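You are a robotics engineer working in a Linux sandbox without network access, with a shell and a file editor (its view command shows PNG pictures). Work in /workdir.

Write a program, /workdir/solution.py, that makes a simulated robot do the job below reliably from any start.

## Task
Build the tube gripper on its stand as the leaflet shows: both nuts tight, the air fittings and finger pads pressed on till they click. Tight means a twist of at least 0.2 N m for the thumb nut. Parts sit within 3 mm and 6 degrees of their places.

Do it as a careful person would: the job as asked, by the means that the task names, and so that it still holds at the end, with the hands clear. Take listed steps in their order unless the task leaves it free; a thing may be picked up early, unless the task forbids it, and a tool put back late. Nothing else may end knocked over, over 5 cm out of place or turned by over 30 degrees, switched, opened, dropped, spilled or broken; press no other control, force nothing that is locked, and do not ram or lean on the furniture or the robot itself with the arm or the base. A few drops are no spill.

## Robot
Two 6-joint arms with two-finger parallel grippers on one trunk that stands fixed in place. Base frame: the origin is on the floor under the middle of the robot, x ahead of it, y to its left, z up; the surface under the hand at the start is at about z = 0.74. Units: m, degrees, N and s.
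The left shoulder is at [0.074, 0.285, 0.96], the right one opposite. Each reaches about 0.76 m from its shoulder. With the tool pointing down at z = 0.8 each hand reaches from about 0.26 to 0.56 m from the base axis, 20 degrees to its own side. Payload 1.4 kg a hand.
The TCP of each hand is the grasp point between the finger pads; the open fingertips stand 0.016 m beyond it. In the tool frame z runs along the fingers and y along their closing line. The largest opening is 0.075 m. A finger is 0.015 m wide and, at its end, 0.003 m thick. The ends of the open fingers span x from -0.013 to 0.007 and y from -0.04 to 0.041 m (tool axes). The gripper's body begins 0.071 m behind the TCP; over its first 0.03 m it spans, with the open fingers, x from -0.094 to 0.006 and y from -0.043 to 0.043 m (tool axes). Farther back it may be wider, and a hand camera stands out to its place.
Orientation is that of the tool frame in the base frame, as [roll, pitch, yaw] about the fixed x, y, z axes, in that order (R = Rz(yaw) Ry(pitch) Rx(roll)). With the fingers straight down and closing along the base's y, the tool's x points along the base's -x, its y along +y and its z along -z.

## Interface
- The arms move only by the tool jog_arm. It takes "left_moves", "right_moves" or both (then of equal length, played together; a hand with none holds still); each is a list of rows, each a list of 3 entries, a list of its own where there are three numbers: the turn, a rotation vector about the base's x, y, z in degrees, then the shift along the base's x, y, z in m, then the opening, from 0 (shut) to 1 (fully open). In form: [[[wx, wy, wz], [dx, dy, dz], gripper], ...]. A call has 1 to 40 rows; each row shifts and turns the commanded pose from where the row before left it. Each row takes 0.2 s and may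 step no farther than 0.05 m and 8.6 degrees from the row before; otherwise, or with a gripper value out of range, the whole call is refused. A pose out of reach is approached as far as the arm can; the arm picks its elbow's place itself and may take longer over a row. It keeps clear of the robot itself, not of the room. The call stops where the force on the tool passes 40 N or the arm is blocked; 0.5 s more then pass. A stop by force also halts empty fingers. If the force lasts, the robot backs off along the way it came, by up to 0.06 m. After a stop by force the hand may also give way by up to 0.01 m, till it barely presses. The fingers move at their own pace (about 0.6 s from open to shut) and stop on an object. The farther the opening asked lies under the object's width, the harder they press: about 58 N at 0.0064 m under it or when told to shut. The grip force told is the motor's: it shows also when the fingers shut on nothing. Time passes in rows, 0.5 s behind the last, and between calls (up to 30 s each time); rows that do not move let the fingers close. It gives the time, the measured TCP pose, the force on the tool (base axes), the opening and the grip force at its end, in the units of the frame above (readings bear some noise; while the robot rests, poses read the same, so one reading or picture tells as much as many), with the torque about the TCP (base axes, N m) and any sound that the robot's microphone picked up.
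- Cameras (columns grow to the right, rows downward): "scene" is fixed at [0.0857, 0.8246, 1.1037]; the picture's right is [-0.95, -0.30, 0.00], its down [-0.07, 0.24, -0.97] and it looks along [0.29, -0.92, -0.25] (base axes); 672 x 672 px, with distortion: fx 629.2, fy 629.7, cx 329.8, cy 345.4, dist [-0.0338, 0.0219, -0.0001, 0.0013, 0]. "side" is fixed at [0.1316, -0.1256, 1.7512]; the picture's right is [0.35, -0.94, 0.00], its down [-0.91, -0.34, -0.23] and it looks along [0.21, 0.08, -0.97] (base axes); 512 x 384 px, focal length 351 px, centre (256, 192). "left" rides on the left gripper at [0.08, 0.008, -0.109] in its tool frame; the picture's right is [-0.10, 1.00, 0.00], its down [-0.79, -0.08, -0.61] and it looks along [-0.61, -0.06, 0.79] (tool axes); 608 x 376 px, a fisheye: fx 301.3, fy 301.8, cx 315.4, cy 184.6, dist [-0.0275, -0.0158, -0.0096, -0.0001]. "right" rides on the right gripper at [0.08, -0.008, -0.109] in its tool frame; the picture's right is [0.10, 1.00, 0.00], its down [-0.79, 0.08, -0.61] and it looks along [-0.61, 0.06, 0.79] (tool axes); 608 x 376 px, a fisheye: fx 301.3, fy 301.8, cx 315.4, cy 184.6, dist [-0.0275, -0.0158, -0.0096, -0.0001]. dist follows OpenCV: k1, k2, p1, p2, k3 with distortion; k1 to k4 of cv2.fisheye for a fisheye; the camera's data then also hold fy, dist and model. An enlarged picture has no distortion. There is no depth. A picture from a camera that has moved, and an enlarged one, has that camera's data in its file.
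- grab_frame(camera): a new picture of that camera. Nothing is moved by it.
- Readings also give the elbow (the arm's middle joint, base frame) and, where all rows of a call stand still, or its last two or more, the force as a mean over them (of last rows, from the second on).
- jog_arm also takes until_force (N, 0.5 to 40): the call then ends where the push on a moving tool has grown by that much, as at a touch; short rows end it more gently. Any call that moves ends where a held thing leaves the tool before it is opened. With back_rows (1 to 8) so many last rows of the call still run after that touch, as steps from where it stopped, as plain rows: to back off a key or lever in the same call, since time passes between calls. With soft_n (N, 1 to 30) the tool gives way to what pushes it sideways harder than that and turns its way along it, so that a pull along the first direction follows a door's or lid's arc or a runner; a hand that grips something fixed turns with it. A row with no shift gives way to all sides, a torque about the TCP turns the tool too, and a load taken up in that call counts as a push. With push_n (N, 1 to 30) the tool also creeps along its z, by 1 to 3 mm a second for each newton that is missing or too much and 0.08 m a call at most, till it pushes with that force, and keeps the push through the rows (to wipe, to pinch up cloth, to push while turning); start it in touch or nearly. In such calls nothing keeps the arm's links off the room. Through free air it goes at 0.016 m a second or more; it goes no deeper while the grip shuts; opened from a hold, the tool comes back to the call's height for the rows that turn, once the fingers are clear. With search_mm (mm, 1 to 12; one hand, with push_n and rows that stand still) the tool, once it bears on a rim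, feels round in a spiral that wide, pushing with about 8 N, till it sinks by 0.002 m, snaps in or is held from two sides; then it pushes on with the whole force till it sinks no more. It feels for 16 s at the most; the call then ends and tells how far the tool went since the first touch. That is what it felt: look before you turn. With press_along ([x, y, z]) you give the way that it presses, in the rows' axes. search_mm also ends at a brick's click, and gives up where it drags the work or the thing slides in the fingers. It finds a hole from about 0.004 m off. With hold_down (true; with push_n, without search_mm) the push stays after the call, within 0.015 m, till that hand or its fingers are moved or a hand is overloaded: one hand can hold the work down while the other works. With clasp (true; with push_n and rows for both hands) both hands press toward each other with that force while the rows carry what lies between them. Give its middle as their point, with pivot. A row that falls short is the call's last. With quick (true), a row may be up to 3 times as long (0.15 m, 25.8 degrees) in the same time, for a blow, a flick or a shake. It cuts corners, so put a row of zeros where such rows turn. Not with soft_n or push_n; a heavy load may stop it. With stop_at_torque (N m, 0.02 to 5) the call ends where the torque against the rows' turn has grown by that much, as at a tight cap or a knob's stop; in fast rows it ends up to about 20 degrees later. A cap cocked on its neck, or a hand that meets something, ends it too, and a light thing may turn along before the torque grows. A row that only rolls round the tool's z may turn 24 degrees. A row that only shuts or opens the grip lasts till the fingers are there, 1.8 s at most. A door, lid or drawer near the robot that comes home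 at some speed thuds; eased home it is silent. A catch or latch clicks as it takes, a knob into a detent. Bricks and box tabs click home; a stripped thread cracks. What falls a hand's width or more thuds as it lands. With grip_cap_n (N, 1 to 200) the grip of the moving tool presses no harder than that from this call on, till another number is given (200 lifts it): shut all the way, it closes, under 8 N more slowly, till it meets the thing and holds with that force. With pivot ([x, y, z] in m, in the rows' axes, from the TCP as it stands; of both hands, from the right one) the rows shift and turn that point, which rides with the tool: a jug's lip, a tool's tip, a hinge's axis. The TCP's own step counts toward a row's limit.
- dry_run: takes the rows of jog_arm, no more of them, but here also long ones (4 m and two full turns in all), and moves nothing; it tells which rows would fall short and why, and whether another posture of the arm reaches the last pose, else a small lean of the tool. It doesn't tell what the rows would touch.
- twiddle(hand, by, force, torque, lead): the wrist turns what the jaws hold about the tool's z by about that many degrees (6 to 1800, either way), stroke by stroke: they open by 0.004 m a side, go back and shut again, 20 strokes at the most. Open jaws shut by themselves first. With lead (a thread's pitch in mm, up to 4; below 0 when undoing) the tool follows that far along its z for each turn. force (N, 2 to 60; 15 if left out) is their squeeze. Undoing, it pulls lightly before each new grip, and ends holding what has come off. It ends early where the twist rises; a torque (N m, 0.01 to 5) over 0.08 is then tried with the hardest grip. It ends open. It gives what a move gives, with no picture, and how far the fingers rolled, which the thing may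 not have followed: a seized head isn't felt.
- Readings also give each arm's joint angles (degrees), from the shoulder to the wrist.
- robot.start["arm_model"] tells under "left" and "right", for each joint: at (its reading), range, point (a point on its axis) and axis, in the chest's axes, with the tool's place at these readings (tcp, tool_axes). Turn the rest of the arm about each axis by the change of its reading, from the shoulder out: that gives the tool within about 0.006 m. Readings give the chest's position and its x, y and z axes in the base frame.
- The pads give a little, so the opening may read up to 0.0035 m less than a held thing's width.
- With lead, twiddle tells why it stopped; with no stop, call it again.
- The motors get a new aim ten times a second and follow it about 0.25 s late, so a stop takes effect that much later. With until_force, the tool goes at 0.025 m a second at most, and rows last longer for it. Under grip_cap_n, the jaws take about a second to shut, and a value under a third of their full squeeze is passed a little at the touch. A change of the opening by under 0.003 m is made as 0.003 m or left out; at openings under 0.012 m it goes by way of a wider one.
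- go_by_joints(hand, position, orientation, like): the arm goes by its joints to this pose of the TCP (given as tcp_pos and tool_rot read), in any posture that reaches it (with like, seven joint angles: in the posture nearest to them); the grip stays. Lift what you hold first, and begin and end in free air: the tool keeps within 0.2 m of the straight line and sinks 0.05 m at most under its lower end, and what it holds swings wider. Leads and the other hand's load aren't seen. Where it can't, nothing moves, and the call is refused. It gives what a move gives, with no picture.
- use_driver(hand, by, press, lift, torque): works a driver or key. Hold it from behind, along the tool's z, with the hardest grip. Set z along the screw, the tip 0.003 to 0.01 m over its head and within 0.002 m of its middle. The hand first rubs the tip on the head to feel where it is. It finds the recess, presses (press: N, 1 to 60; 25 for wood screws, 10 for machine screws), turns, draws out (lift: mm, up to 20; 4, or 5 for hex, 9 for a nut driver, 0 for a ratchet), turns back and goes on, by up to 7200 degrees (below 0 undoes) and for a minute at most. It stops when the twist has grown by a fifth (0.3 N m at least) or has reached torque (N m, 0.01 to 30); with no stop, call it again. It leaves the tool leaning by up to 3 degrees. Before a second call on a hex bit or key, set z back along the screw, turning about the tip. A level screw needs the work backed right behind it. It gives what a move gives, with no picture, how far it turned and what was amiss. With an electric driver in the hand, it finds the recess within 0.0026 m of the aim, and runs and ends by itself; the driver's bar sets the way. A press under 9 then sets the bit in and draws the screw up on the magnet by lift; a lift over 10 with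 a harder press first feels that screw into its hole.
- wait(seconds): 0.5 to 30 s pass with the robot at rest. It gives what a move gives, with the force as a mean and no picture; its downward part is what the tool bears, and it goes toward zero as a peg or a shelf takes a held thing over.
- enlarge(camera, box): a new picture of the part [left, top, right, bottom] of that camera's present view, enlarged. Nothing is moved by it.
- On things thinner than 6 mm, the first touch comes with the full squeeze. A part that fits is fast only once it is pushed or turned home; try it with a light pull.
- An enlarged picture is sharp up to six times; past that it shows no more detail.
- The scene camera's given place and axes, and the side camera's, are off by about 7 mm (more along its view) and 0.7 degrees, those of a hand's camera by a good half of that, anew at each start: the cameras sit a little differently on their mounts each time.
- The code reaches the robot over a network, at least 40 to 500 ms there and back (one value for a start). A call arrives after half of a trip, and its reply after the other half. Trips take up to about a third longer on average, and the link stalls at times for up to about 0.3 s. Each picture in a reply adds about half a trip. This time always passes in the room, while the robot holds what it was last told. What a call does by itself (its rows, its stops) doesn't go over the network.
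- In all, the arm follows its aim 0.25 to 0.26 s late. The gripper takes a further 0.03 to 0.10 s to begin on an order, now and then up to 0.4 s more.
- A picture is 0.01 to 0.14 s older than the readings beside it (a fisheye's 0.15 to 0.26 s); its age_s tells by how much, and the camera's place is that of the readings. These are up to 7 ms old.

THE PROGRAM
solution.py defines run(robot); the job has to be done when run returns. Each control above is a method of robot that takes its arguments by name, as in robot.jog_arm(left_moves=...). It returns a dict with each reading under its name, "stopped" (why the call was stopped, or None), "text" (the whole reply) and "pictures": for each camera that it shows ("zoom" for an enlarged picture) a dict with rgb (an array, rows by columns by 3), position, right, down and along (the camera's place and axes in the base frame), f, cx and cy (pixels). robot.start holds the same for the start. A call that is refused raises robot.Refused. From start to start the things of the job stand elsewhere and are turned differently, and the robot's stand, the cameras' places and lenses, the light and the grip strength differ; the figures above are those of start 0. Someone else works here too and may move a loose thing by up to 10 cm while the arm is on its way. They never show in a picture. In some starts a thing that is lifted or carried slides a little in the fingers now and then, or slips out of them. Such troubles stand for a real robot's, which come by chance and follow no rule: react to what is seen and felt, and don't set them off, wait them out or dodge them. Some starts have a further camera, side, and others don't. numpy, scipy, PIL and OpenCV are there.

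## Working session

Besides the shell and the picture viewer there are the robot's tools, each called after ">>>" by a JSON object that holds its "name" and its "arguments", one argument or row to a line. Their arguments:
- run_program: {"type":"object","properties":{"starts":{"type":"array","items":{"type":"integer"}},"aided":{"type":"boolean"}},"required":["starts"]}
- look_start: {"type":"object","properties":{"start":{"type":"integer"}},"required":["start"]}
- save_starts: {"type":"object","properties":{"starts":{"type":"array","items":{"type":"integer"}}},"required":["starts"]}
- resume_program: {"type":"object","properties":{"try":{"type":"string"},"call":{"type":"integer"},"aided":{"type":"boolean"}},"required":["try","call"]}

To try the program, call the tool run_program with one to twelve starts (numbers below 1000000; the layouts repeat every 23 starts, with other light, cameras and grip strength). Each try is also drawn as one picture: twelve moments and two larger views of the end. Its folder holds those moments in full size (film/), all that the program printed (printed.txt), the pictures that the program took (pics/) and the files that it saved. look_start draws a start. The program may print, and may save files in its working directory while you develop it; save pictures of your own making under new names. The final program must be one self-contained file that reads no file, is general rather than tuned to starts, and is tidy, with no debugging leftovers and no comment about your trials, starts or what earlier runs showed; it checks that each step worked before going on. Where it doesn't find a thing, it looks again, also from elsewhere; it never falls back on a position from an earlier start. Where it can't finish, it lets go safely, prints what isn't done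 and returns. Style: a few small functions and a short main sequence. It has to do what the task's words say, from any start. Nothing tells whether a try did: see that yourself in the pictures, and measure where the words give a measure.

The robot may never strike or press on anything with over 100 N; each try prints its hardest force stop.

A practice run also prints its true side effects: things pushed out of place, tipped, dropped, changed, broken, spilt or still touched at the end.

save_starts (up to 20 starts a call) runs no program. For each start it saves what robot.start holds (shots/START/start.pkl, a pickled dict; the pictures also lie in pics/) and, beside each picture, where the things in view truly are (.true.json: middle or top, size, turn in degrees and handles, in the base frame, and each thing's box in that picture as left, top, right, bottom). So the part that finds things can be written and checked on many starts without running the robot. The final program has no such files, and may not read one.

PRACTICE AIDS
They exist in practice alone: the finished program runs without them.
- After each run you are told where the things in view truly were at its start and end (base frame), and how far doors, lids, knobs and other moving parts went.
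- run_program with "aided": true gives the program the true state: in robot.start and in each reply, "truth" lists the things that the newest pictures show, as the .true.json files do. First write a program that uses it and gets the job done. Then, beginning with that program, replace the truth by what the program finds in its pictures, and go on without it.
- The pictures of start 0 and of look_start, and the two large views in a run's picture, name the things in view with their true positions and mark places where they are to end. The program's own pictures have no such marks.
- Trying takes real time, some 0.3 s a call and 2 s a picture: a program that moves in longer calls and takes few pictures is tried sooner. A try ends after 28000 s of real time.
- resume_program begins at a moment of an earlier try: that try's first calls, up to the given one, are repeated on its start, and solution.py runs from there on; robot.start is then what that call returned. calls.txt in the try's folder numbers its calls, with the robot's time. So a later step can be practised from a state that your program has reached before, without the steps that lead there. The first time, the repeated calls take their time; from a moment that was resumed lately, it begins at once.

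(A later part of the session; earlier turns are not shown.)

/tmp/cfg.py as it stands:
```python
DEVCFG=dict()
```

```bash
cd /workdir; cat src/d_vision.py src/e_find.py
```

```text
# ---------------------------------------------------------------- seeing

def ramp(value, zero, one):
    return np.clip((value - zero) / (one - zero), 0, 1)


def tones(rgb, board):
    """Redness, blueness and lightness, as logarithms relative to the colour of the board."""
    r, g, b = np.moveaxis(np.log((rgb + 8) / (board + 8)), -1, 0)
    return r - g, b - g, (r + g + b) / 3


def colours(rgb, board):
    """How well pixels agree with each of the kit's colours."""
    red, blue, light = tones(rgb, board)
    plain = ramp(abs(red + 0.1), 0.3, 0.2) * ramp(abs(blue - 0.15), 0.35, 0.25)
    brass = ramp(blue, -0.1, -0.35) * ramp(red, 0.45, 0.3)
    return np.array([0 * red, plain * ramp(blue, 0.05, 0.18), plain * ramp(light, -0.2, -0.6), brass, brass,
                     ramp(red, 0.3, 0.45) * ramp(blue, -0.08, -0.2), ramp(red, 0.2, 0.4) * ramp(blue, -0.18, -0.06),
                     ramp(blue, 0.38, 0.55)])


class View:
    """An enlarged picture of a hand camera, with the arm's state when it was taken."""

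    def __init__(self, picture, arm):
        self.rgb = cv2.GaussianBlur(picture["rgb"].astype(np.float32), (0, 0), 0.9)
        self.f, self.centre = picture["f"], np.array([picture["cx"], picture["cy"]]) - 0.5
        self.arm, self.q, self.width = arm, arm.q.copy(), arm.width
        self.locate()

    def locate(self):
        self.tool = self.arm.tool(self.q)
        self.camera = self.tool @ self.arm.mount
        self.eye, self.layers = self.camera[:3, 3], {}
        self.hand = [planes - [0, 0, 0, 1.2] for planes in hand(round(self.width)).planes_at(self.tool)[:-3]]

    def pixels(self, points):
        c = (points - self.eye) @ self.camera[:3, :3]
        return self.centre + self.f * c[..., :2] / c[..., 2:].clip(1)

    def points(self, pixels, z):
        """Where the rays of pixels meet the height z."""
        rays = np.c_[pixels - self.centre, np.full(len(pixels), self.f)] @ self.camera[:3, :3].T
        return self.eye + rays * ((z - self.eye[2]) / rays[:, 2].clip(max=-1))[:, None]

    def zoom(self, point):
        """Pixels to a millimetre at that point."""
        return self.f / max(20, (point - self.eye) @ self.camera[:3, 2])

    def frames(self, points):
        return (abs(self.pixels(points) / self.rgb.shape[1::-1] - 0.5) < 0.49).all(1)

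    def shows(self, points, blockers=()):
        inside = self.frames(points)
        inside[inside] = ~hidden(self.hand + list(blockers), points[inside], self.eye)
        return inside

    def sample(self, pixels):
        return cv2.remap(self.rgb, pixels.astype(np.float32), None, cv2.INTER_LINEAR, borderMode=cv2.BORDER_REPLICATE)

    def maps(self, scale):
        """The shrunken picture as maps from 0 to 255: one for each colour, then edges of eight directions."""
        if scale not in self.layers:
            small = cv2.resize(self.rgb, None, fx=1 / scale, fy=1 / scale, interpolation=cv2.INTER_AREA)
            level = 8 * (small.mean(2, keepdims=True) + 30)
            gx, gy = cv2.Sobel(small, -1, 1, 0) / level, cv2.Sobel(small, -1, 0, 1) / level
            cos, sin = (gx * gx - gy * gy).sum(2), 2 * (gx * gy).sum(2)
            strength, turn = 1 - 1 / (1 + np.hypot(cos, sin) / 0.02 ** 2), np.arctan2(sin, cos)
            edges = [cv2.GaussianBlur(strength * np.cos(turn - k * np.pi / 4).clip(0) ** 2, (0, 0), 0.7)
                     for k in range(8)]
            stack = np.uint8(255 * np.concatenate([colours(small, self.arm.board_colour), edges]))
            self.layers[scale] = np.pad(stack, ((0, 0), (40, 40), (40, 40)))
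        return self.layers[scale]


def outline(view, shape, T, blockers, most=700):
    """The edge points that the view shows: in the shape's frame, as pixels, with their normals and lengths there."""
    points, along, first, second = np.hsplit(shape.edges, 4)
    sight = place(inv(T), view.eye[None]) - points
    a, b = (sight * first).sum(1) > 0, (sight * second).sum(1) > 0
    rounded = abs((first * second).sum(1) - 0.95) < 0.0495
    keep = np.flatnonzero(np.where(rounded, a ^ b, a | b) & view.frames(place(T, points)))
    skip = 1 + len(keep) // most
    keep = keep[::skip][view.shows(place(T, points[keep[::skip]]), shape.planes_at(T) + list(blockers))]
    pixels = view.pixels(place(T, points[keep]))
    tangent = view.pixels(place(T, points[keep] + along[keep])) - pixels
    return points[keep], pixels, unit(tangent[:, ::-1] * [-1, 1]), norm(tangent, axis=1) * shape.step * skip


def patches(view, shape, T, blockers, most=120):
    """Pixels at which the view should show the shape's coloured faces, and those colours."""
    points, normals, colour = place(T, shape.faces[:, :3]), shape.faces[:, 3:6] @ T[:3, :3].T, shape.faces[:, 6]
    area = np.cumsum((unit(view.eye - points) * normals).sum(1).clip(0) * (colour != ANY) * view.frames(points))
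    keep = np.searchsorted(area, np.linspace(0, area[-1], most + 2)[1:-1] if area[-1] else [])
    keep = keep[view.shows(points[keep], shape.planes_at(T) + list(blockers))]
    return view.pixels(points[keep]), colour[keep].astype(int)


def slide(view, shape, T, reach, blockers=(), grain=1.0):
    """Shifts a pose across the view, by up to reach, to where edges and colours match best. Gives match and pose."""
    _, pixels, normals, lengths = outline(view, shape, T, blockers, 200)
    if len(pixels) < 12:
        return 0, T
    zoom = view.zoom(place(T, shape.middle[None])[0])
    scale = int(2 ** np.clip(max(round(np.log2(zoom * grain)), np.ceil(np.log2(zoom * reach / 38))), 0, 4))
    r = min(39, int(reach * zoom / scale) + 1)
    windows = np.lib.stride_tricks.sliding_window_view(view.maps(scale), (2 * r + 1,) * 2, (1, 2))

    def match(pixels, layers, weights):
        u, v = ((pixels + 0.5) // scale).astype(int).T + 40 - r
        return np.tensordot(np.float32(weights / (255 * weights.sum() + 1e-9)), windows[layers, v, u], 1)

    spots, colour = patches(view, shape, T, blockers, 60)
    total = match(pixels, 8 + np.round(heading(normals) / 22.5).astype(int) % 8, lengths)
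    total += 0.5 * match(spots, colour, np.ones(len(spots)))
    _, best, _, spot = cv2.minMaxLoc(total)
    return best, at(*view.camera[:3, :2] @ (np.array(spot) - r) * scale / zoom) @ T


def search(view, shape, T, reach, blockers=()):
    """The three shifts of a pose, by up to reach in any direction, at which its edges match best."""
    points, _, normals, lengths = outline(view, shape, T, blockers, 200)
    if len(points) < 12:
        return []
    points = place(T, points)
    scale = int(2 ** np.clip(round(np.log2(view.zoom(points.mean(0)) * reach / 8)), 0, 4))
    shifts = np.mgrid[-6:7, -6:7, -6:7:1.5].reshape(3, -1).T @ facing(points.mean(0) - view.eye)[:3, :3].T * reach / 6
    maps, found = view.maps(scale), []
    u, v = ((view.pixels(points + shifts[:, None]) + 0.5) // scale + 40).clip(0, np.array(maps.shape[:0:-1]) - 1).astype(int).T
    total = lengths @ maps[8 + np.round(heading(normals) / 22.5).astype(int)[:, None] % 8, v, u]
    for _ in range(3):
        found.append(at(*shifts[total.argmax()]) @ T)
        total[norm(shifts - shifts[total.argmax()], axis=1) < reach / 2.5] = 0
    return found


def seek_edges(view, pixels, normals, reach):
    """For each pixel, the offset to the likeliest edge along its normal and how clear that edge is."""
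    steps = np.arange(-reach - 2, reach + 3)
    line = pixels[:, None] + steps[:, None] * normals[:, None]
    profile = sum(view.sample(line + side * normals[:, None, ::-1] * [-1, 1]) for side in (-1.5, 0, 1.5)) / 3
    slope = norm(profile[:, 2:] - profile[:, :-2], axis=2) / 2
    contrast = slope[:, 1:-1] / (profile[:, 2:-2].mean(2) + 30)
    peaks = (slope[:, 1:-1] >= slope[:, 2:]) & (slope[:, 1:-1] >= slope[:, :-2])
    merit = peaks * (contrast.clip(max=0.06) + 0.1 * contrast) * np.exp(-(steps[2:-2] / reach) ** 2)
    i, j = np.arange(len(pixels)), merit.argmax(1)
    a, b, c = slope[i, j], slope[i, j + 1], slope[i, j + 2]
    offset = steps[j + 2] + np.clip((a - c) / (2 * (a - 2 * b + c) - 1e-9), -0.5, 0.5)
    return offset, peaks[i, j] * ramp(contrast[i, j], 0.008, 0.03)


Fit = collections.namedtuple("Fit", "merit support colour T cov")


def refine(view, shape, T, prior, cov, blockers=(), reaches=(8, 5, 3, 2)):
    """Fits a shape's pose to the edges in a view, from T, given a prior pose and its covariance."""
    trust = inv(cov)
    for reach in reaches:
        points, pixels, normals, lengths = outline(view, shape, T, blockers)
        if len(points) < 12:
            return Fit(-1e9, 0, 0, prior, cov)
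        offset, clear = seek_edges(view, pixels, normals, reach)
        relative = inv(view.camera) @ T
        c = place(relative, points)
        push = view.f / c[:, 2:] * np.c_[normals, -(normals * c[:, :2]).sum(1) / c[:, 2]] @ relative[:3, :3]
        J, step, pull = np.c_[np.radians(np.cross(points, push)), push], np.zeros(6), trust @ gap(T, prior)
        share = lengths * min(1 / 8, 80 / lengths.sum())
        for _ in range(6):
            weight = share * clear / (1 + ((offset - J @ step) / (0.25 * reach + 0.3)) ** 2)
            total = J.T * weight @ J + trust
            step = solve(total, J.T * weight @ offset + pull)
        T = T @ nudge(step)
    zoom = view.zoom(place(T, shape.middle[None])[0])
    support = np.average(clear * np.exp(-((offset - J @ step) / max(1, 0.3 * zoom)) ** 2), weights=lengths)
    spots, colour = patches(view, shape, T, blockers)
    agreement = 1
    if len(spots):
        agreement = colours(view.sample(spots[None])[0], view.arm.board_colour)[colour, np.arange(len(spots))].mean()
    return Fit((support + 0.5 * agreement - 0.7) * lengths.sum() / zoom, support, agreement, T, inv(total))


def spread(turn, shift):
    """The covariance of a pose that is known to within a turn and a shift."""
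    return np.diag(np.r_[turn * np.ones(3), shift * np.ones(3)] ** 2)


# ---------------------------------------------------------------- finding things

Kind = collections.namedtuple("Kind", "colour size support rests spins weight")
UPRIGHT, INVERTED, ON_FACE, ON_SIDE = (0, 0, 0), (0, 180, 0), (0, 90, 0), (90, 0, 0)
FITTING_RESTS = ((ON_FACE, 360), ((0, 103, 0), 360), (INVERTED, 1))

# The colour that gives a part away and the size of that patch, the edge support that a true match reaches, the
# ways it may rest (a tilt, and the range of headings that differ), how often it repeats round z, and its weight.
KINDS = {
    "stand": Kind(YELLOW, 50, 0.45, ((UPRIGHT, 360),), 1, 0),
    "body": Kind(ANY, 70, 0.45, ((UPRIGHT, 360), ((44, 0, 0), 360), ((-51, 0, 0), 360)), 1, 5),
    "spacer": Kind(BLUE, 70, 0.5, ((UPRIGHT, 360),), 1, 2.5),
    "red fitting": Kind(RED, 13, 0.4, FITTING_RESTS, 24, 0),
    "blue fitting": Kind(BLUE, 13, 0.4, FITTING_RESTS, 24, 0),
    "pad": Kind(ORANGE, 18, 0.4, ((UPRIGHT, 180), (INVERTED, 180), (ON_FACE, 360), (ON_SIDE, 360)), 2, 0),
    "nut": Kind(GOLD, 20, 0.4, ((UPRIGHT, 1), (INVERTED, 1), *(((0, t, 0), 360) for t in (25, 50, 70, 90))), 24, 0),
    "sensor": Kind(YELLOW, 8, 0.45, ((UPRIGHT, 180), (ON_FACE, 360), (ON_SIDE, 360)), 2, 0),
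    "finger": Kind(BLACK, 18, 0.5, ((UPRIGHT, 180), (ON_FACE, 180), (ON_SIDE, 180)), 2, 0),
    "dowel": Kind(ANY, 8, 0.45, ((UPRIGHT, 1), (ON_FACE, 180)), 24, 0),
}


class Thing:
    def __init__(self, kind, T):
        self.kind, self.T, self.shape = kind, T, SHAPES[kind]

    def middle(self, T=None):
        return place(self.T if T is None else T, self.shape.middle[None])[0]

    def planes(self):
        return self.shape.planes_at(self.T)


def planes_of(things):
    return [planes for thing in things for planes in thing.planes()]


def blockers_of(view, things, point, radius):
    """The solids of those things that may stand between the view and a ball round the point."""
    near = []
    for thing in things:
        way, offset = unit(view.eye - point), thing.middle() - point
        if norm(offset - way * max(0, offset @ way)) < radius + thing.shape.radius:
            near.append(thing)
    return planes_of(near)


@functools.cache
def rests(kind):
    """For each way in which a thing may lie, its poses by heading: touching z = 0, with its middle on the z axis."""
    shape, step = SHAPES[kind], 8 if SHAPES[kind].radius > 50 else 15
    ways = [spin(Z, np.arange(0, span, step)) @ pose(tilt) @ at(*-shape.middle) for tilt, span in KINDS[kind].rests]
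    return [at(z=-place(turns, shape.corners)[..., 2].min(1)) @ turns for turns in ways]


def alike(shape, A, B):
    """Whether two poses are turned the same, but for the shape's symmetry."""
    a, b = ((shape.corners - shape.middle) @ T[:3, :3].T for T in (A, B))
    return norm(a[:, None] - b, axis=2).min(1).max() < 0.18 * shape.radius


def free_pixels(view, things):
    """The half-size picture's pixels that neither the hand nor known things, nor the board's rim, account for."""
    mask = np.ones(np.array(view.rgb.shape[:2]) // 2, np.uint8)
    pieces = [place(view.tool, corners) for corners, _ in hand(round(view.width)).solids[:-3]]
    for thing in things:
        solids = [place(thing.T, corners) for corners, _ in thing.shape.solids]
        pieces += solids[1:] if thing.kind == "board" else solids
    for corners in pieces:
        if ((corners - view.eye) @ view.camera[:3, 2] > 5).all():
            cv2.fillConvexPoly(mask, cv2.convexHull(np.int32(view.pixels(corners) / 2)), 0)
    return cv2.erode(mask, np.ones((5, 5), np.uint8))


def seeds(view, kind, things):
    """Pixels near which something unaccounted for might be of this kind, each with its strength."""
    maps = view.maps(2)[:, 40:-40, 40:-40] / np.float32(255)
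    colour, size = KINDS[kind][:2]
    edges = maps[8:] * free_pixels(view, things)
    size *= view.zoom(view.points(np.array([view.rgb.shape[1::-1]]) / 2, BOARD)[0]) / 2
    if colour == ANY:
        blurred = np.array([cv2.GaussianBlur(layer, (0, 0), size / 2) for layer in edges])
        cue = 6 * np.sqrt(blurred[:4] * blurred[4:]).max(0)
    else:
        cue = cv2.GaussianBlur(maps[colour] * free_pixels(view, things), (0, 0), size / 2.5)
    peaks = (cue == cv2.dilate(cue, np.ones((int(size) | 1,) * 2, np.uint8))) & (cue > 0.13)
    return [(cue[v, u], np.array([u, v]) * 2 + 0.5) for v, u in np.argwhere(peaks)]


def telling(kind):
    """The middle of the faces whose colour gives a kind away."""
    faces, colour = SHAPES[kind].faces, KINDS[kind].colour
    return faces[(faces[:, 6] == colour) | (colour == ANY), :3].mean(0)


def identify(view, kind, pixel, floor, blockers):
    """The fits of a kind, in the ways it may rest on the floor, that best explain the view round a pixel."""
    shape, guesses = SHAPES[kind], []
    reach, grain = max(0.5 * KINDS[kind].size + 6, shape.radius - 45), min(2.5, 0.4 + shape.radius / 40)
    for turns in rests(kind):
        anchors = place(turns, telling(kind)[None])[:, 0]
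        poses = at(*(view.points(pixel[None], floor + anchors[0, 2]) - anchors).T) @ turns
        guesses += sorted((slide(view, shape, T, reach, blockers, grain) for T in poses), key=lambda pair: -pair[0])[:4]
    if shape.radius > 50:
        guesses = [slide(view, shape, T @ spin(Z, turn), 12, blockers, 1.5) for _, T in guesses for turn in (-6, -2, 2, 6)]
    guesses = sorted(guesses, key=by_first)[:-13:-1]
    fits = [refine(view, shape, T, T, spread(6, 5), blockers) for match, T in guesses if match > 0.8 * guesses[0][0]]
    return sorted(fits, key=lambda fit: -fit.merit)


def plausible(kind, fit, stricter=0):
    return fit.support > KINDS[kind].support + stricter and fit.colour > 0.35


def find_board(views, blockers):
    """The board's pose, from where the views show its colour rather than the table's, and then from its edges."""
    grid = np.stack(np.meshgrid(np.arange(4, 600, 6.0), np.arange(4, 600, 6.0)), -1).reshape(-1, 2)
    points = np.vstack([view.points(grid, BOARD) for view in views])
    red, blue, light = np.hstack([tones(view.sample(grid[None])[0], view.arm.board_colour) for view in views])
    vote = ((abs(blue) < 0.06) * 1.0 - (abs(blue - 0.15) < 0.06)) * (abs(red + 0.04) < 0.09) * (light > -0.5)
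    best, bins = (-np.inf, None), [np.arange(-1000, 1000, 5)] * 2
    for yaw in np.arange(-105, -75):
        x, y, _ = place(spin(Z, -yaw), points).T
        cells = np.histogram2d(x, y, bins, weights=vote)[0] / (np.histogram2d(x, y, bins)[0] + 0.1)
        _, score, _, (j, i) = cv2.minMaxLoc(cv2.blur(cells, (65, 121)))
        best = max(best, (score, spin(Z, yaw) @ at(5 * i - 997.5, 5 * j - 997.5, BOARD)), key=by_first)
    T, cov = best[1], spread([0.1, 0.1, 1.5], [6, 6, 0.5])
    for reaches, view in itertools.product(((12, 8, 5), (5, 3, 2)), views):
        fit = refine(view, SHAPES["board"], T, T, cov + spread([0.01, 0.01, 0.1], [0.7, 0.7, 0.1]), blockers, reaches)
        if fit.support > 0.4:
            T, cov = fit.T, fit.cov
    return at(*T[:2, 3], BOARD) @ spin(Z, heading(T[:3, 0]))
```

```bash
cd /workdir; cat src/h_look.py; cat dev/mock.py dev/devlog.py mk.sh
```

```text
# ---------------------------------------------------------------- looking round

def look(bench, point, radius, distance, azimuth=0, slant=20, arms=None):
    """A view of a point past shut fingers, from as near that azimuth and slant as an arm gets."""
    azimuths, slants, factors = np.reshape(np.meshgrid(range(-100, 101, 10), range(3, 76, 8), (0.85, 1, 1.2, 1.5, 1.9)), (3, -1))
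    relief, options = bench.relief(), []
    others = [planes for planes in planes_of(bench.things) if outside([planes], point) > 3]
    for arm in arms or [arm for arm in bench.arms if not arm.load]:
        T = downward(heading(point - arm.base) + azimuths, slants - 19)
        eyes = point - (distance * factors)[:, None] * (T[:, :3, :3] @ unit(np.array([-0.33, 0, 0.94])))
        T[:, :3, 3] = eyes - T[:, :3, :3] @ arm.mount[:3, 3]
        q = arm.reach(T)
        cost = (0.5 * abs(azimuths - azimuth) + abs(slants - slant) + 60 * abs(factors - 1)
                + 0.08 * abs(q - arm.goal).sum(1) + 60 * hidden(others, eyes, point))
        fine = np.flatnonzero((leeway(q) > 5) & (T[:, 1, 3] * arm.sign > -160))
        fine = fine[np.argsort(cost[fine])[:400]]
        options += [(cost[i], arm, q[i]) for i in fine[relief.clears(T[fine], 0, 16, 20)]]
    if not options:
        raise Trouble("no camera gets a view")
    _, arm, q = min(options, key=by_first)
    bench.travel(arm, q, 0)
    return arm.shoot(point, radius)


def fit_mount(bench, arm):
    """Finds how the camera sits on the hand from where it sees the fingertips."""
    for yaw in (20, -30, 70):
        bench.travel(arm, arm.reach(at(340, 400 * arm.sign, 985) @ downward(yaw * arm.sign)), 75)
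        arm.drive(75)
        view = arm.shoot(arm.tool(arm.q)[:3, 3], 62)
        view.camera, view.eye, view.hand, shape = arm.mount, arm.mount[:3, 3], [], fingertips(arm.width)
        fit = max((refine(view, shape, T, np.eye(4), spread(0.3, 4.5), (), (12, 8, 5, 3, 2))
                   for reach in (8, 16) for T in search(view, shape, np.eye(4), reach)), key=by_merit)
        if fit.support > 0.68:
            arm.mount = inv(fit.T) @ arm.mount
            return
    raise Trouble(f"the {arm.side} camera does not make out its fingers")


class Calibration:
    """Solves for each arm's joint offsets, camera mount and footing, and for the landmarks' poses, from sightings."""

    def __init__(self, arms):
        self.arms, self.mounts = arms, np.array([arm.mount for arm in arms])
        self.sightings, self.marks, self.guesses = {}, [], []
        self.doubts = [1.3, 0.7, 0.7, 1.9, 1.3, 3, *[0.3] * 6, 0.5, 0.5, 0.01, 3, 3, 3] * 2

    def add(self, mark, doubts):
        self.marks.append(mark)
        self.guesses.append(mark.T)
        self.doubts += doubts

    def sight(self, views, mark, reach, cov):
        for view in views:
            view.locate()
            fit = match(view, mark, [other for other in self.marks if other is not mark], reach, cov)
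            if fit.support > 0.45 and fit.merit > 40:
                self.sightings[view, mark] = inv(view.camera) @ fit.T, fit.cov
                self.adjust()
        for view in views:
            view.locate()

    def corrections(self, x):
        """For both arms: the joints' offsets, the mounts and the footings."""
        own, bases = x[:36].reshape(2, 18), at(*np.array([arm.base for arm in self.arms]).T)
        return own[:, :6], nudge(own[:, 6:12]) @ self.mounts, bases @ nudge(own[:, 12:]) @ inv(bases)

    def adjust(self):
        seen, covs = map(np.array, zip(*self.sightings.values()))
        arms, marks = np.array([(self.arms.index(view.arm), self.marks.index(mark)) for view, mark in self.sightings]).T
        bases, q = np.array([self.arms[i].base for i in arms]).T, np.array([view.q for view, _ in self.sightings])

        def misfit(x):
            offset, mount, footing = (both[arms] for both in self.corrections(x))
            poses = self.guesses @ nudge(x[36:].reshape(-1, 6))
            return gap(seen, inv(footing @ frames(bases, q + offset)[-1] @ mount) @ poses[marks])

        x, prior = np.zeros(len(self.doubts)), np.array(self.doubts) ** -2.0
        for round_ in range(5):
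            errors = misfit(x)
            J = np.stack([misfit(x + step) - errors for step in np.eye(len(x)) / 1e3], -1) * 1e3
            total, pull = np.diag(prior), -prior * x
            for arm, error, rows, cov in zip(arms, errors, J, covs):
                play = 0.1 * rows[:, 18 * arm:18 * arm + 6]
                weight = inv(cov + play @ play.T)
                weight /= 1 + (round_ > 1) * (error @ weight @ error) / 15
                total, pull = total + rows.T @ weight @ rows, pull - rows.T @ weight @ error
            x += solve(total, pull)
        for arm, *own in zip(self.arms, *self.corrections(x)):
            arm.offset, arm.mount, arm.footing = own
        for mark, guess, step in zip(self.marks, self.guesses, x[36:].reshape(-1, 6)):
            mark.T = guess @ nudge(step)


def spot_stand(views, stand):
    """Finds the stand anew, in the view that shows it best."""
    fits = []
    for view in views:
        for _, pixel in sorted(seeds(view, "stand", []), key=by_first)[-2:]:
            for fit in identify(view, "stand", pixel, BOARD + 3, ())[:3]:
                fits.append(refine(view, stand.shape, fit.T, fit.T, spread(2, 3)))
    fits = [fit for fit in fits if plausible("stand", fit)]
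    if not fits:
        raise Trouble("the stand is not to be seen")
    T = max(fits, key=by_merit).T
    stand.T = at(*T[:2, 3], BOARD + 31) @ spin(Z, heading(T[:3, 0]))


def orbit(bench, arm, point):
    angles = (80, 20, 300), (50, 45, 280), (0, 50, 330), (-50, 45, 280), (-80, 20, 300)
    return [look(bench, point, 135, distance, azimuth, slant, [arm]) for azimuth, slant, distance in angles]


def sample_board(arm, views, stand):
    """Takes the board's colour, as this arm's camera shows it, from round the stand."""
    around = place(stand.T, ring(1, -31, corners=90) * [270, 200, 1] - 10 * Y)
    rgb = np.vstack([view.sample(view.pixels(around)[None])[0][view.shows(around)] for view in views if view.arm is arm])
    warmth = rgb[:, 0] / (rgb[:, 2] + 1)
    arm.board_colour = np.median(rgb[warmth > np.percentile(warmth, 40)], 0)


def calibrate(bench):
    """Finds the stand and the board, and calibrates both arms and their cameras on them."""
    left, right = bench.arms
    views = []
    for arm, sides in ((left, (390, 160)), (right, (-170, 50))):
        fit_mount(bench, arm)
        views += [look(bench, np.array([460, y, BOARD]), 260, 400, arms=[arm]) for y in sides]
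        arm.board_colour = np.median(views[-1].rgb.reshape(-1, 3), 0)
    stand, calibration = Thing("stand", None), Calibration(bench.arms)
    spot_stand(views, stand)
    calibration.add(stand, [1, 1.5, 5, 20, 20, 1.5])
    views += orbit(bench, right, stand.middle()) + orbit(bench, left, stand.middle())
    for reach in (35, 6):
        calibration.sight(views, stand, reach, spread(5, 20))
    for arm in bench.arms:
        sample_board(arm, views, stand)
    board = Thing("board", find_board(views[:4], stand.planes()))
    calibration.add(board, [0.05, 0.05, 2, 10, 10, 0.2])
    views += orbit(bench, right, place(board.T, np.array([[200, 50, 0]]))[0])
    for reach in (8, 3):
        calibration.sight(views, board, reach, spread(1, 6))
    if min(sum(view.arm is arm for view, _ in calibration.sightings) for arm in bench.arms) < 5:
        raise Trouble("the arms could not be calibrated")
    bench.things += [board, Thing("neighbours", board.T), stand]


def match(view, thing, others, reach, cov):
    """Fits a thing that should be within reach of where it is thought to be."""
    shape, blockers = thing.shape, blockers_of(view, others, thing.middle(), thing.shape.radius + reach)
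    starts = [thing.T, slide(view, shape, thing.T, reach, blockers, min(2.5, 0.3 + reach / 15))[1]]
    for turn in (range(-12, 13, 4) if reach > 20 else [0]) if shape.radius > 50 else ():
        starts += search(view, shape, thing.T @ spin(Z, turn), 1.3 * reach, blockers)[:1 if turn else 3]
    return max((refine(view, shape, T, thing.T, cov, blockers) for T in starts), key=by_merit)


def seat(bench, thing, view):
    """Moves a loose thing along the line of sight till it rests on what is under it, as nearly as that is known."""
    relief, way = bench.relief(thing), unit(thing.middle() - view.eye)
    above = relief.headroom(thing.T[None], thing.shape.edges[:, :3], -4)[0]
    if -6 < above < 9:
        thing.T = at(*way * (above - np.clip(above, 0.5, 3)) / max(0.6, -way[2])) @ thing.T


def sweep(bench, attempt=0):
    """Views that cover the board and the table round it."""
    board, shift = bench.one("board").T, 25 * attempt
    spots = [(x + shift, y - shift / 2, 0) for x, ys in zip((-260, -90, 80, 250), itertools.cycle(((-90, 130), (130, -90))))
             for y in ys]
    return [look(bench, point, 135, 330, (0, 50, -50)[attempt % 3]) for point in place(board, np.array(spots))]


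def on_table(bench, point):
    x, y, _ = place(inv(bench.one("board").T), point[None])[0]
    return abs(x) < 420 and -195 < y < 270


def confusion(view, thing, things):
    """How much of a thing lies over what is known or out of sight, and how full of strange edges the view is round it."""
    hull = cv2.convexHull(np.int32(view.pixels(place(thing.T, thing.shape.corners)) / 2))
    zoom, vacant = view.zoom(thing.middle()) / 2, free_pixels(view, things)
    inner = cv2.fillConvexPoly(np.zeros_like(vacant), hull, 1)
    band = cv2.dilate(inner, np.ones((int(18 * zoom) | 1,) * 2)) - cv2.dilate(inner, np.ones((int(5 * zoom) | 1,) * 2))
    edges = view.maps(2)[8:, 40:-40, 40:-40].max(0) * vacant / 255
    clear = (inner * cv2.erode(vacant, np.ones((int(4 * zoom) | 1,) * 2))).sum() / max(inner.sum(), cv2.contourArea(hull), 1)
    return 1 - clear, (edges * band).sum() / (band.sum() + 1)


def sheen(view, dowel):
    """How much a view speaks for a steel bar there: bluish, the same all along, and different beyond both ends."""
    middle, axis = dowel.middle(), dowel.T[:3, 2]
    across = np.outer(np.linspace(-3.5, 3.5, 12), unit(np.cross(axis, view.eye - middle)))
    grid = middle + np.arange(-26, 27)[:, None, None] * axis + across
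    _, blue, light = tones(view.sample(view.pixels(grid)), view.arm.board_colour)
    change = sum(abs(tone - tone[16:37].mean(0)).mean(1) for tone in (2 * blue, light))
    ends = min(change[:7].mean(), change[-7:].mean()) / (change[16:37].mean() + 0.02)
    steel = 0.1 < np.percentile(blue[10:43], 88) < 0.45
    return np.clip(0.2 * (ends - 2.2), -0.4 * (abs(axis[2]) < 0.7), 0.2) - (not steel)


def credit(view, kind, fit, things):
    """How much a fit speaks for a thing of that kind; a true one comes well above zero."""
    thing, score = Thing(kind, fit.T), min(fit.support - KINDS[kind].support, fit.colour - 0.3)
    if thing.shape.radius < 50:
        overlap, clutter = confusion(view, thing, things)
        score -= max(0, overlap - 0.15) * (0.9 if KINDS[kind].colour in (ANY, BLACK) else 0.3) + max(0, clutter - 0.3)
    return score + (sheen(view, thing) if kind == "dowel" else 0)


def floors(bench, point):
    """The heights at which something near a point may rest."""
    x, y, _ = place(inv(bench.one("board").T), point[None])[0]
    beyond, stand = max(abs(x) - 300, abs(y) - 160), Relief(bench.all("stand")).height(point)
    return [floor for floor, there in ((TABLE, beyond > -16), (BOARD, beyond < 16), (stand, stand > TABLE)) if there]


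def candidates(bench, kind, views):
    """Things of a kind that the views may show and that are not known yet, the likeliest first."""
    found = [(1, Thing(kind, bench.one("board").T @ at(x, 35))) for x in (135, 180) if kind == "sensor"]
    cues = [(cue, view, pixel, view.points(pixel[None], BOARD + 10)[0])
            for view in views for cue, pixel in seeds(view, kind, bench.things)]
    cues = sorted((cue for cue in cues if on_table(bench, cue[3])), key=lambda cue: -cue[0])
    for _, view, pixel, point in cues[:60 if kind == "dowel" else 10]:
        if not any(score > 0.25 and hidden(thing.planes(), view.points(pixel[None], 700), view.eye, 3)[0]
                   for score, thing in found):
            fits = identify(view, kind, pixel, np.mean(floors(bench, point)[:2]), blockers_of(view, bench.things, point, 40))
            scored = [(credit(view, kind, fit, bench.things), Thing(kind, fit.T)) for fit in fits[:3]]
            found += sorted(scored, key=by_first)[-1:]
    return [thing for score, thing in sorted(found, key=by_first)[::-1] if score > -0.03]


def inspect(bench, thing, arms=None):
    """Looks closely at a supposed thing, from more sides till it is clear how it lies. Tells whether it is there."""
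    shape, kind, others, views, poses = thing.shape, thing.kind, bench.without(thing), [], [thing.T]
    for azimuth, slant in ((0, 30), (70, 45), (-70, 45)):
        view = look(bench, thing.middle(), shape.radius + 26, 165 + 1.3 * shape.radius, azimuth, slant, arms)
        views.append(view)
        blockers = blockers_of(view, others, thing.middle(), shape.radius + 20)
        expected = view.pixels(place(thing.T, telling(kind)[None]))[0]
        spots = sorted((pixel for _, pixel in seeds(view, kind, others)), key=lambda pixel: norm(pixel - expected))
        spots = [pixel for pixel in spots[:1] if 5 < norm(pixel - expected) / view.zoom(thing.middle()) < 28]
        for pixel, floor in itertools.product([expected] + spots, floors(bench, thing.middle())):
            poses += [fit.T for fit in identify(view, kind, pixel, floor, blockers)[:4]]
        table = [[match(view, Thing(kind, T), others, 8, spread(4, 4)) for view in views] for T in poses]
        middles = np.array([[thing.middle(fit.T) for fit in row] for row in table])
        merits = [sum(fit.merit for fit in row) for row in table] - 6 * len(views) * norm(middles.std(1), axis=1)
        n = merits.argmax()
        credits = np.array([credit(view, kind, fit, others) for view, fit in zip(views, table[n])])
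        best = table[n][credits.argmax()]
        if credits.max() < 0:
            return False
        thing.T = best.T
        seat(bench, thing, views[credits.argmax()])
        rivals = [merit for merit, row, middle in zip(merits, table, middles)
                  if not alike(shape, row[0].T, best.T) or norm((middle - middles[n]).mean(0)) > 6]
        if merits[n] > max(rivals, default=0) + 0.2 * best.merit and credits.sum() > 0.22:
            break
    return np.sort(credits)[-2:].sum() > 0.2


def gather(bench, kind, views, patience):
    """Adds the things of a kind that the views show and a closer look confirms."""
    def vacant(thing):
        point = thing.middle()
        return (bench.relief().height(point, -8) < point[2] + 5 or kind == "sensor" or bench.unknown > TABLE) and all(
            norm(point - other.middle()) > 9 for other in bench.things if other.kind in HOLDS)

    tried = []
    for thing in candidates(bench, kind, views) if len(bench.all(kind)) < bench.wanted(kind) else ():
        point = thing.middle()
        misses = sum(other.kind == kind and norm(other.middle() - point) < 14 for other in bench.phantoms)
        if len(bench.all(kind)) < bench.wanted(kind) and misses <= patience and vacant(thing) and all(
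                norm(point - old) > 12 for old in tried):
            tried.append(point)
            with contextlib.suppress(Trouble):
                found = inspect(bench, thing) and vacant(thing)
                (bench.things if found else bench.phantoms).append(thing)


def survey(bench, needed, near=None, thorough=False):
    """Looks for the parts that are not known, near a point first and then all over, till a needed one is found."""
    for attempt in range(0 if near is None else -1, 5):
        views = [look(bench, near, 135, 330)] if attempt < 0 else sweep(bench, attempt + bench.failures)
        for kind in list(KINDS)[1:]:
            gather(bench, kind, views, 1 + 2 * max(attempt, 0))
            bench.unknown = TABLE if bench.all("body") else bench.unknown
        complete = all(len(bench.all(kind)) >= bench.wanted(kind) for kind in HOLDS)
        if bench.all(needed) and (complete or attempt > 0 or not thorough):
            return
    raise Trouble(f"no {needed} is to be seen")


# planner-level test on true layouts: python dev/mock.py 0 1 2 ...
exec(open('/workdir/dev/cmp.py').read().split("if __name__=='__main__':\n  for d")[0])
import traceback
class Mock:
    Refused=type('Refused',(Exception,),{})
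    def __init__(s,n):
        s.start=FR(n).start; s.T={k:pose(Rotation.from_euler('xyz',s.start[k+'_tool_rot'],degrees=True).as_rotvec(degrees=True),1000*np.array(s.start[k+'_tcp_pos'])) for k in('left','right')}; s.w={'left':.075,'right':.075}; s.t=0; s.b=None; s.k=0
    def reply(s,heard=None):
        r=dict(stopped=None,heard=heard)
        for k,T in s.T.items(): r.update({k+'_tool_rot':Rotation.from_matrix(T[:3,:3]).as_euler('xyz',degrees=True),k+'_tcp_pos':T[:3,3]/1000,k+'_width':s.w[k],k+'_wrist_torque':[0,0,.1 if s.k%40<30 else .6]})
        return r
    def wait(s,seconds): s.t+=seconds+.3; return s.reply()
    def jog_arm(s,quick=False,**k):
        (n,rows),=k.items(); a=n[:-6]; assert 1<=len(rows)<=40
        for w,d,o in rows:
            assert norm(w)<=8.6*(1+2*quick) and norm(d)<=.05*(1+2*quick) and 0<=o<=1,(w,d,o)
            t=s.T[a]; s.T[a]=pose(np.array(w,float),t[:3,3]+1000*np.array(d))@at(*-t[:3,3])@t
        s.w[a]=max(o*.075,s.hold.get(a,0)); s.t+=.8+.2*len(rows); s.k+=round(o*75)in range(16,21); return s.reply()
def build(n):
    r=Mock(n); b=Bench(r); r.hold={}; b.unknown=TABLE
    for t in things(n):
        c=np.array(t['centre'])*1000
        if 'board' in t['name'] and 'kit' in t['name']: T=at(*c[:2],BOARD)@spin(Z,t['yaw']); b.things+=[Thing('board',T),Thing('neighbours',T)]
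    for k,c,tilt,yaw in sorted(truth(n),key=lambda t:t[0]!='stand'):
        if k=='stand': b.things.append(Thing(k,at(*c[:2],781)@spin(Z,yaw)@at(0,10.2,0))); continue
        sh=SHAPES[k]; opts=[spin(Z,yaw)@spin(ax,tilt*sg)@at(*-sh.middle) for ax in((X,) if k in('body',) else (Y,X)) for sg in(1,-1)]
        rel=Relief(b.all('board')); T=min((at(*c)@o for o in opts),key=lambda T:abs(rel.headroom(T[None],sh.edges[:,:3],-4)[0]))
        b.things.append(Thing(k,T))
    for a in b.arms: b.swing(a,a.rest)
    return r,b
OUT=[]
def shoot(self,p,r): self.robot.t+=1.3
Arm.shoot=shoot
fit_stand=lambda *a:None; observe=lambda *a:True; refind_stand=lambda b:None
def feel_hold(b,arm): pass
_pick,_plan,_release,_ph,_strokes=pick,plan,release,push_home,strokes
def pick(b,t,m):
    _d=m.arm.drive
    def d(*c,**k):
        if len(c)==1 and np.ndim(c[0])==0 and c[0]==0: m.arm.robot.hold[m.arm.side]=(m.width-1)/1000
        return _d(*c,**k)
    m.arm.drive=d
    try: return _pick(b,t,m)
    finally: del m.arm.drive
def release(b,a,o):
    a.robot.hold[a.side]=0; t=a.load
    if t: a.read(a.robot.reply()); 
    if t and getattr(a,'target',None) is not None: t.T=a.target
    a.target=None; _release(b,a,o)
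_pd=put_down
def put_down(b,m): m.arm.target=m.T; _pd(b,m)
def plan(b,t,*a,**k):
    m=_plan(b,t,*a,**k); OUT.append('%s%.0f/%.0f%s'%(m.arm.side[0],angle((t.T@m.grip)[:3,2],-Z),angle((m.T@m.grip)[:3,2],-Z),'' if m.final else '>')); return m
def push_home(a,m): a.clicks+=1
def strokes(b,s):
    a,g=_strokes(b,s); OUT.append('[%s%d° lean%.0f]'%(a.side[0],3*len(g)-3,angle(g[0][:3,2],-Z))); return a,g
def sighted(b,step):
    top=place(b.one('stand').T@step.seat,Z[None]*(SHAPES[step.kind].corners[:,2].max()-6))[0]; look(b,top,50,170+SHAPES[step.kind].radius,0,45)
    return Thing(step.kind,b.one('stand').T@step.seat) if len(b.all(step.kind))<b.wanted(step.kind) else None
def survey(*a,**k): raise Trouble('survey')
def haul(b,side,bearing,poses):
    a,T=haul_grip(b,side,bearing,poses); approach(b,a,T,35,22); b.one('stand').T=poses[-1]; OUT.append('HAUL%s(%d,%d)'%(a.side[0],bearing,10*len(poses)-10)); a.glide(at(z=40)@a.tool(a.goal))
def print(*a): OUT.append('<'+str(a[0]).replace('Trying again: ','')+'>')
import builtins
if __name__=='__main__':
  for n in map(int,sys.argv[1:]):
    OUT.clear(); t0=time.time()
    try:
        r,b=build(n); OUT.append('awk%.1f'%awkwardness(b,b.one('stand').T)); bring_near(b); OUT.append('awk%.1f'%awkwardness(b,b.one('stand').T))
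        for step in STEPS:
            OUT.append('|'+step.kind[:3]); install(b,step)
        stow(b)
    except Trouble as e: OUT.append('FAIL '+str(e))
    except Exception: OUT.append(traceback.format_exc()[-700:])
    o=[x for i,x in enumerate(OUT) if x[0]!='<' or x not in OUT[max(0,i-3):i]]
    builtins.print(n,'%.0fs cpu%.0f'%(r.t,time.time()-t0),' '.join(o)[:900],flush=True)

# ======== DEV
import pickle,time,os,sys,traceback,zlib
np.set_printoptions(suppress=True,precision=2,linewidth=190)
class Log:
    def __init__(s,robot): s.r=robot; s.start=robot.start; s.n=0; s.t=0; s.Refused=robot.Refused; s.f=open('log.pkl','wb'); s.note('start',{},robot.start)
    def note(s,n,k,r):
        s.t=r.get('time',s.t); s.last=r
        pickle.dump((n,k,{a:b for a,b in r.items() if a!='pictures'}),s.f); s.f.flush()
    def __getattr__(s,n):
        if n.startswith('__'): raise AttributeError(n)
        def f(**k):
            r=getattr(s.r,n)(**k); s.n+=1; s.note(n,k,r)
            for l in r.get('text','').split('\n'):
                if n not in('enlarge','grab_frame') and l and not l.startswith(('time','left','right','chest','truth','stops so')): P('   >',l[:200])
            return r
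        return f
R=None; BASE=0; BENCH=[None]; NV=[0]; LAST=[None]; LASTFIT=[]
LOGF=open('log.txt','w')
def P(*a): _print(f'[{R.n+BASE} {R.t:.0f}s c{time.process_time():.0f}]',*a,flush=True,file=LOGF)
_print=print
def print(*a):
    P('!!',*a)
    if not str(a[0]).startswith('Trying'): _print(*a)
def check(b,name):
    os.makedirs('ck',exist_ok=True); pickle.dump(state(b),open(f'ck/{R.n+BASE}.pkl','wb')); P('CHECK',name,R.n+BASE)
def wrap(name,owner=None):
    def deco(h):
        g=getattr(owner,name) if owner else globals()[name]
        f=lambda *a,**k:h(g,*a,**k)
        setattr(owner,name,f) if owner else globals().__setitem__(name,f)
    return deco
@wrap('shoot',Arm)
def _(g,self,point,radius):
    v=g(self,point,radius); NV[0]+=1; v.id=NV[0]; os.makedirs('v',exist_ok=True); p=R.last['pictures']['zoom']; LAST[0]=v
    cv2.imwrite(f'v/{v.id}.png',p['rgb'][:,:,::-1],[16,1]); pickle.dump(dict(pic={k:x for k,x in p.items() if k!='rgb'},side=self.side,q=self.q,width=self.width,n=R.n,point=point,radius=radius,state=state(BENCH[0])),open(f'v/{v.id}.pkl','wb')); return v
def snap(view,things,name,others=()):
    im=np.uint8(view.rgb.clip(0,255)).copy()
    for t,col in zip(things,[(0,255,0),(255,0,255),(0,255,255)]*9):
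        for x,y in outline(view,t.shape,t.T,planes_of(o for o in list(things)+list(others) if o is not t))[1].round().astype(int): im[y,x]=col
    os.makedirs('s',exist_ok=True); cv2.imwrite(f's/{view.id:03d}_{name.replace(" ","")}.jpg',im[:,:,::-1],[1,88])
@wrap('match')
def _(g,view,*a):
    f=g(view,*a); LASTFIT[:]=[view,f]; return f
@wrap('inspect')
def _(g,b,t,*a):
    p=t.middle(); ok=g(b,t,*a); f=match(LAST[0],t,b.without(t),2,spread(2,1)); snap(LAST[0],[t],t.kind+('' if ok else '_NO'))
    P('inspect',t.kind,ok,'v',LAST[0].id,t.middle().round(1),'moved',norm(t.middle()-p).round(1),'tilt',angle(t.T[:3,2],Z).round(),'sup %.2f col %.2f credit %.2f'%(f.support,f.colour,credit(LAST[0],t.kind,f,b.without(t)))); return ok
def fitlog(name,t,T0,T1,others):
    v,f=LASTFIT; u=Thing(t.kind,f.T); u.shape=t.shape; snap(v,[u],name+'_'+t.kind,others)
    P('  ',name,t.kind,'v',v.id,'sup %.2f col %.2f'%(f.support,f.colour),'turn',gap(T0,T1)[:3].round(1),'shift',(t.middle(T1)-t.middle(T0)).round(1))
@wrap('observe')
def _(g,b,arm,t):
    T0=t.T
    try: return g(b,arm,t)
    finally: fitlog('obs',t,T0,t.T,b.without(t))
@wrap('feel_hold')
def _(g,b,arm):
    T0=arm.hold; g(b,arm); fitlog('hold',arm.load,T0,arm.hold,b.without(arm.load))
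@wrap('fit_stand')
def _(g,b,*a):
    t=b.one('stand'); T0=t.T
    try: return g(b,*a)
    finally: fitlog('fit',t,T0,t.T,b.without(t))
@wrap('plan')
def _(g,b,t,*a,**k):
    m=g(b,t,*a,**k); P('plan',t.kind,t.middle().round(),m.arm.side,'w',m.width,'open',m.opening,m.release,'tilt',angle((t.T@m.grip)[:3,2],-Z).round(),angle((m.T@m.grip)[:3,2],-Z).round(),'q',m.arm.reach(t.T@m.grip).round(),m.arm.reach(m.T@m.grip).round(),'final' if m.final else ('stage',m.T[:3,3].round(),angle(m.T[:3,2],Z).round())); return m
def lag(a): return (joints(a.base,a.told)-a.q).round(1)
@wrap('anchor',Arm)
def _(g,a):
    e=lag(a); g(a); P('   anchor before',e,'after',lag(a))
@wrap('glide',Arm)
def _(g,a,T,pace=20,force=(0,0,0)):
    try: return g(a,T,pace,force)
    finally:
        if norm(force): P('    push',np.array(force).round(1),'left',(a.under_load()-T)[:3,3].round(1),'F',R.last[a.side+'_ft_force'],'w %.1f'%a.width)
@wrap('sighted')
def _(g,b,step):
    t=g(b,step)
    if t: snap(LAST[0],[t],'seen_'+t.kind,b.things)
    P('sighted',step.kind,t and gap(b.one('stand').T@step.seat,t.T).round(1)); return t
for _n in('insert','press','screw','recover','survey','haul','set_aside','refind_stand','put_down','pick'):
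    @wrap(_n)
    def _(g,b,*a,_n=_n,**k):
        P('-',_n,*[x for x in a if isinstance(x,(int,list,tuple)) and not isinstance(x,(Step,Move))]); return g(b,*a,**k)
class DevStop(BaseException): pass
@wrap('recover')
def _(g,b,*a):
    g(b,*a)
    if a and b.failures>=DEVCFG.get('fails',4): raise DevStop('too many failures')
@wrap('look')
def _(g,*a,**k):
    if R.t>DEVCFG.get('tmax',2600) or NV[0]>DEVCFG.get('vmax',300): raise DevStop('too long')
    return g(*a,**k)
@wrap('push_home')
def _(g,a,m):
    T=a.under_load(); g(a,m); P('    push_home moved',(a.under_load()-T)[:3,3].round(1))
@wrap('plan_haul')
def _(g,b):
    r=g(b); P('plan_haul now %.1f'%awkwardness(b,b.one('stand').T),'cost %.1f'%r[0],r[1:3],10*len(r[3])-10,[t.kind for t in in_the_way(b,r[3])] if len(r[3]) else ''); return r
def standlog(b): S=b.one('stand').T; P('stand',S[:3,3].round(1),'yaw %.1f tilt %.1f awk %.1f'%(heading(S[:3,0]),angle(S[:3,2],Z),awkwardness(b,S)),[a.offset.round(1).tolist() for a in b.arms])
@wrap('install')
def _(g,b,step):
    check(b,f'step {b.done} {step.kind}'); t=R.t; g(b,step); P('DONE',step.kind,'failures',b.failures,'%.0fs'%(R.t-t))
@wrap('bring_near')
def _(g,b):
    standlog(b); check(b,'surveyed'); g(b); standlog(b)
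_run=run
def run(robot):
    global R,BASE,Bench,calibrate,survey,bring_near,STEPS
    R=Log(robot); cfg=DEVCFG
    if cfg.get('resume'): R.start=pickle.load(open('/workdir/shots/0/start.pkl','rb'))
    b=Bench(R); BENCH[0]=b
    try:
        stage=cfg.get('stage',0)
        if cfg.get('resume'):
            BASE=int(cfg['resume'].split('/')[-1][:-4]); restore(b,pickle.load(open(cfg['resume'],'rb')))
        if stage<1: calibrate(b); standlog(b); check(b,'calibrated')
        if stage<2: survey(b,"body",thorough=True)
        if stage<3: bring_near(b)
        for step in STEPS[b.done:cfg.get('until',99)]: install(b,step)
        print('The gripper is built.' if b.done==len(STEPS) else f'dev end at {b.done}')
    except (Trouble,robot.Refused) as e:
        P(traceback.format_exc()[-900:]); print(f'Stopped: {e}. Done {b.done}')
    except DevStop as e:
        print(f'DevStop {e}. Done {b.done}'); return
    except Exception:
        P(traceback.format_exc()); print('CRASH',traceback.format_exc()[-300:]); return
    stow(b); P('END')
#!/bin/bash
# dev build: ./mk.sh "dict(resume='...',stage=3)" [extra files]
cd /workdir; echo "DEVCFG=${1:-dict()}" > /tmp/cfg.py; shift; ./build.sh dev/state.py dev/devlog.py /tmp/cfg.py "$@"
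```

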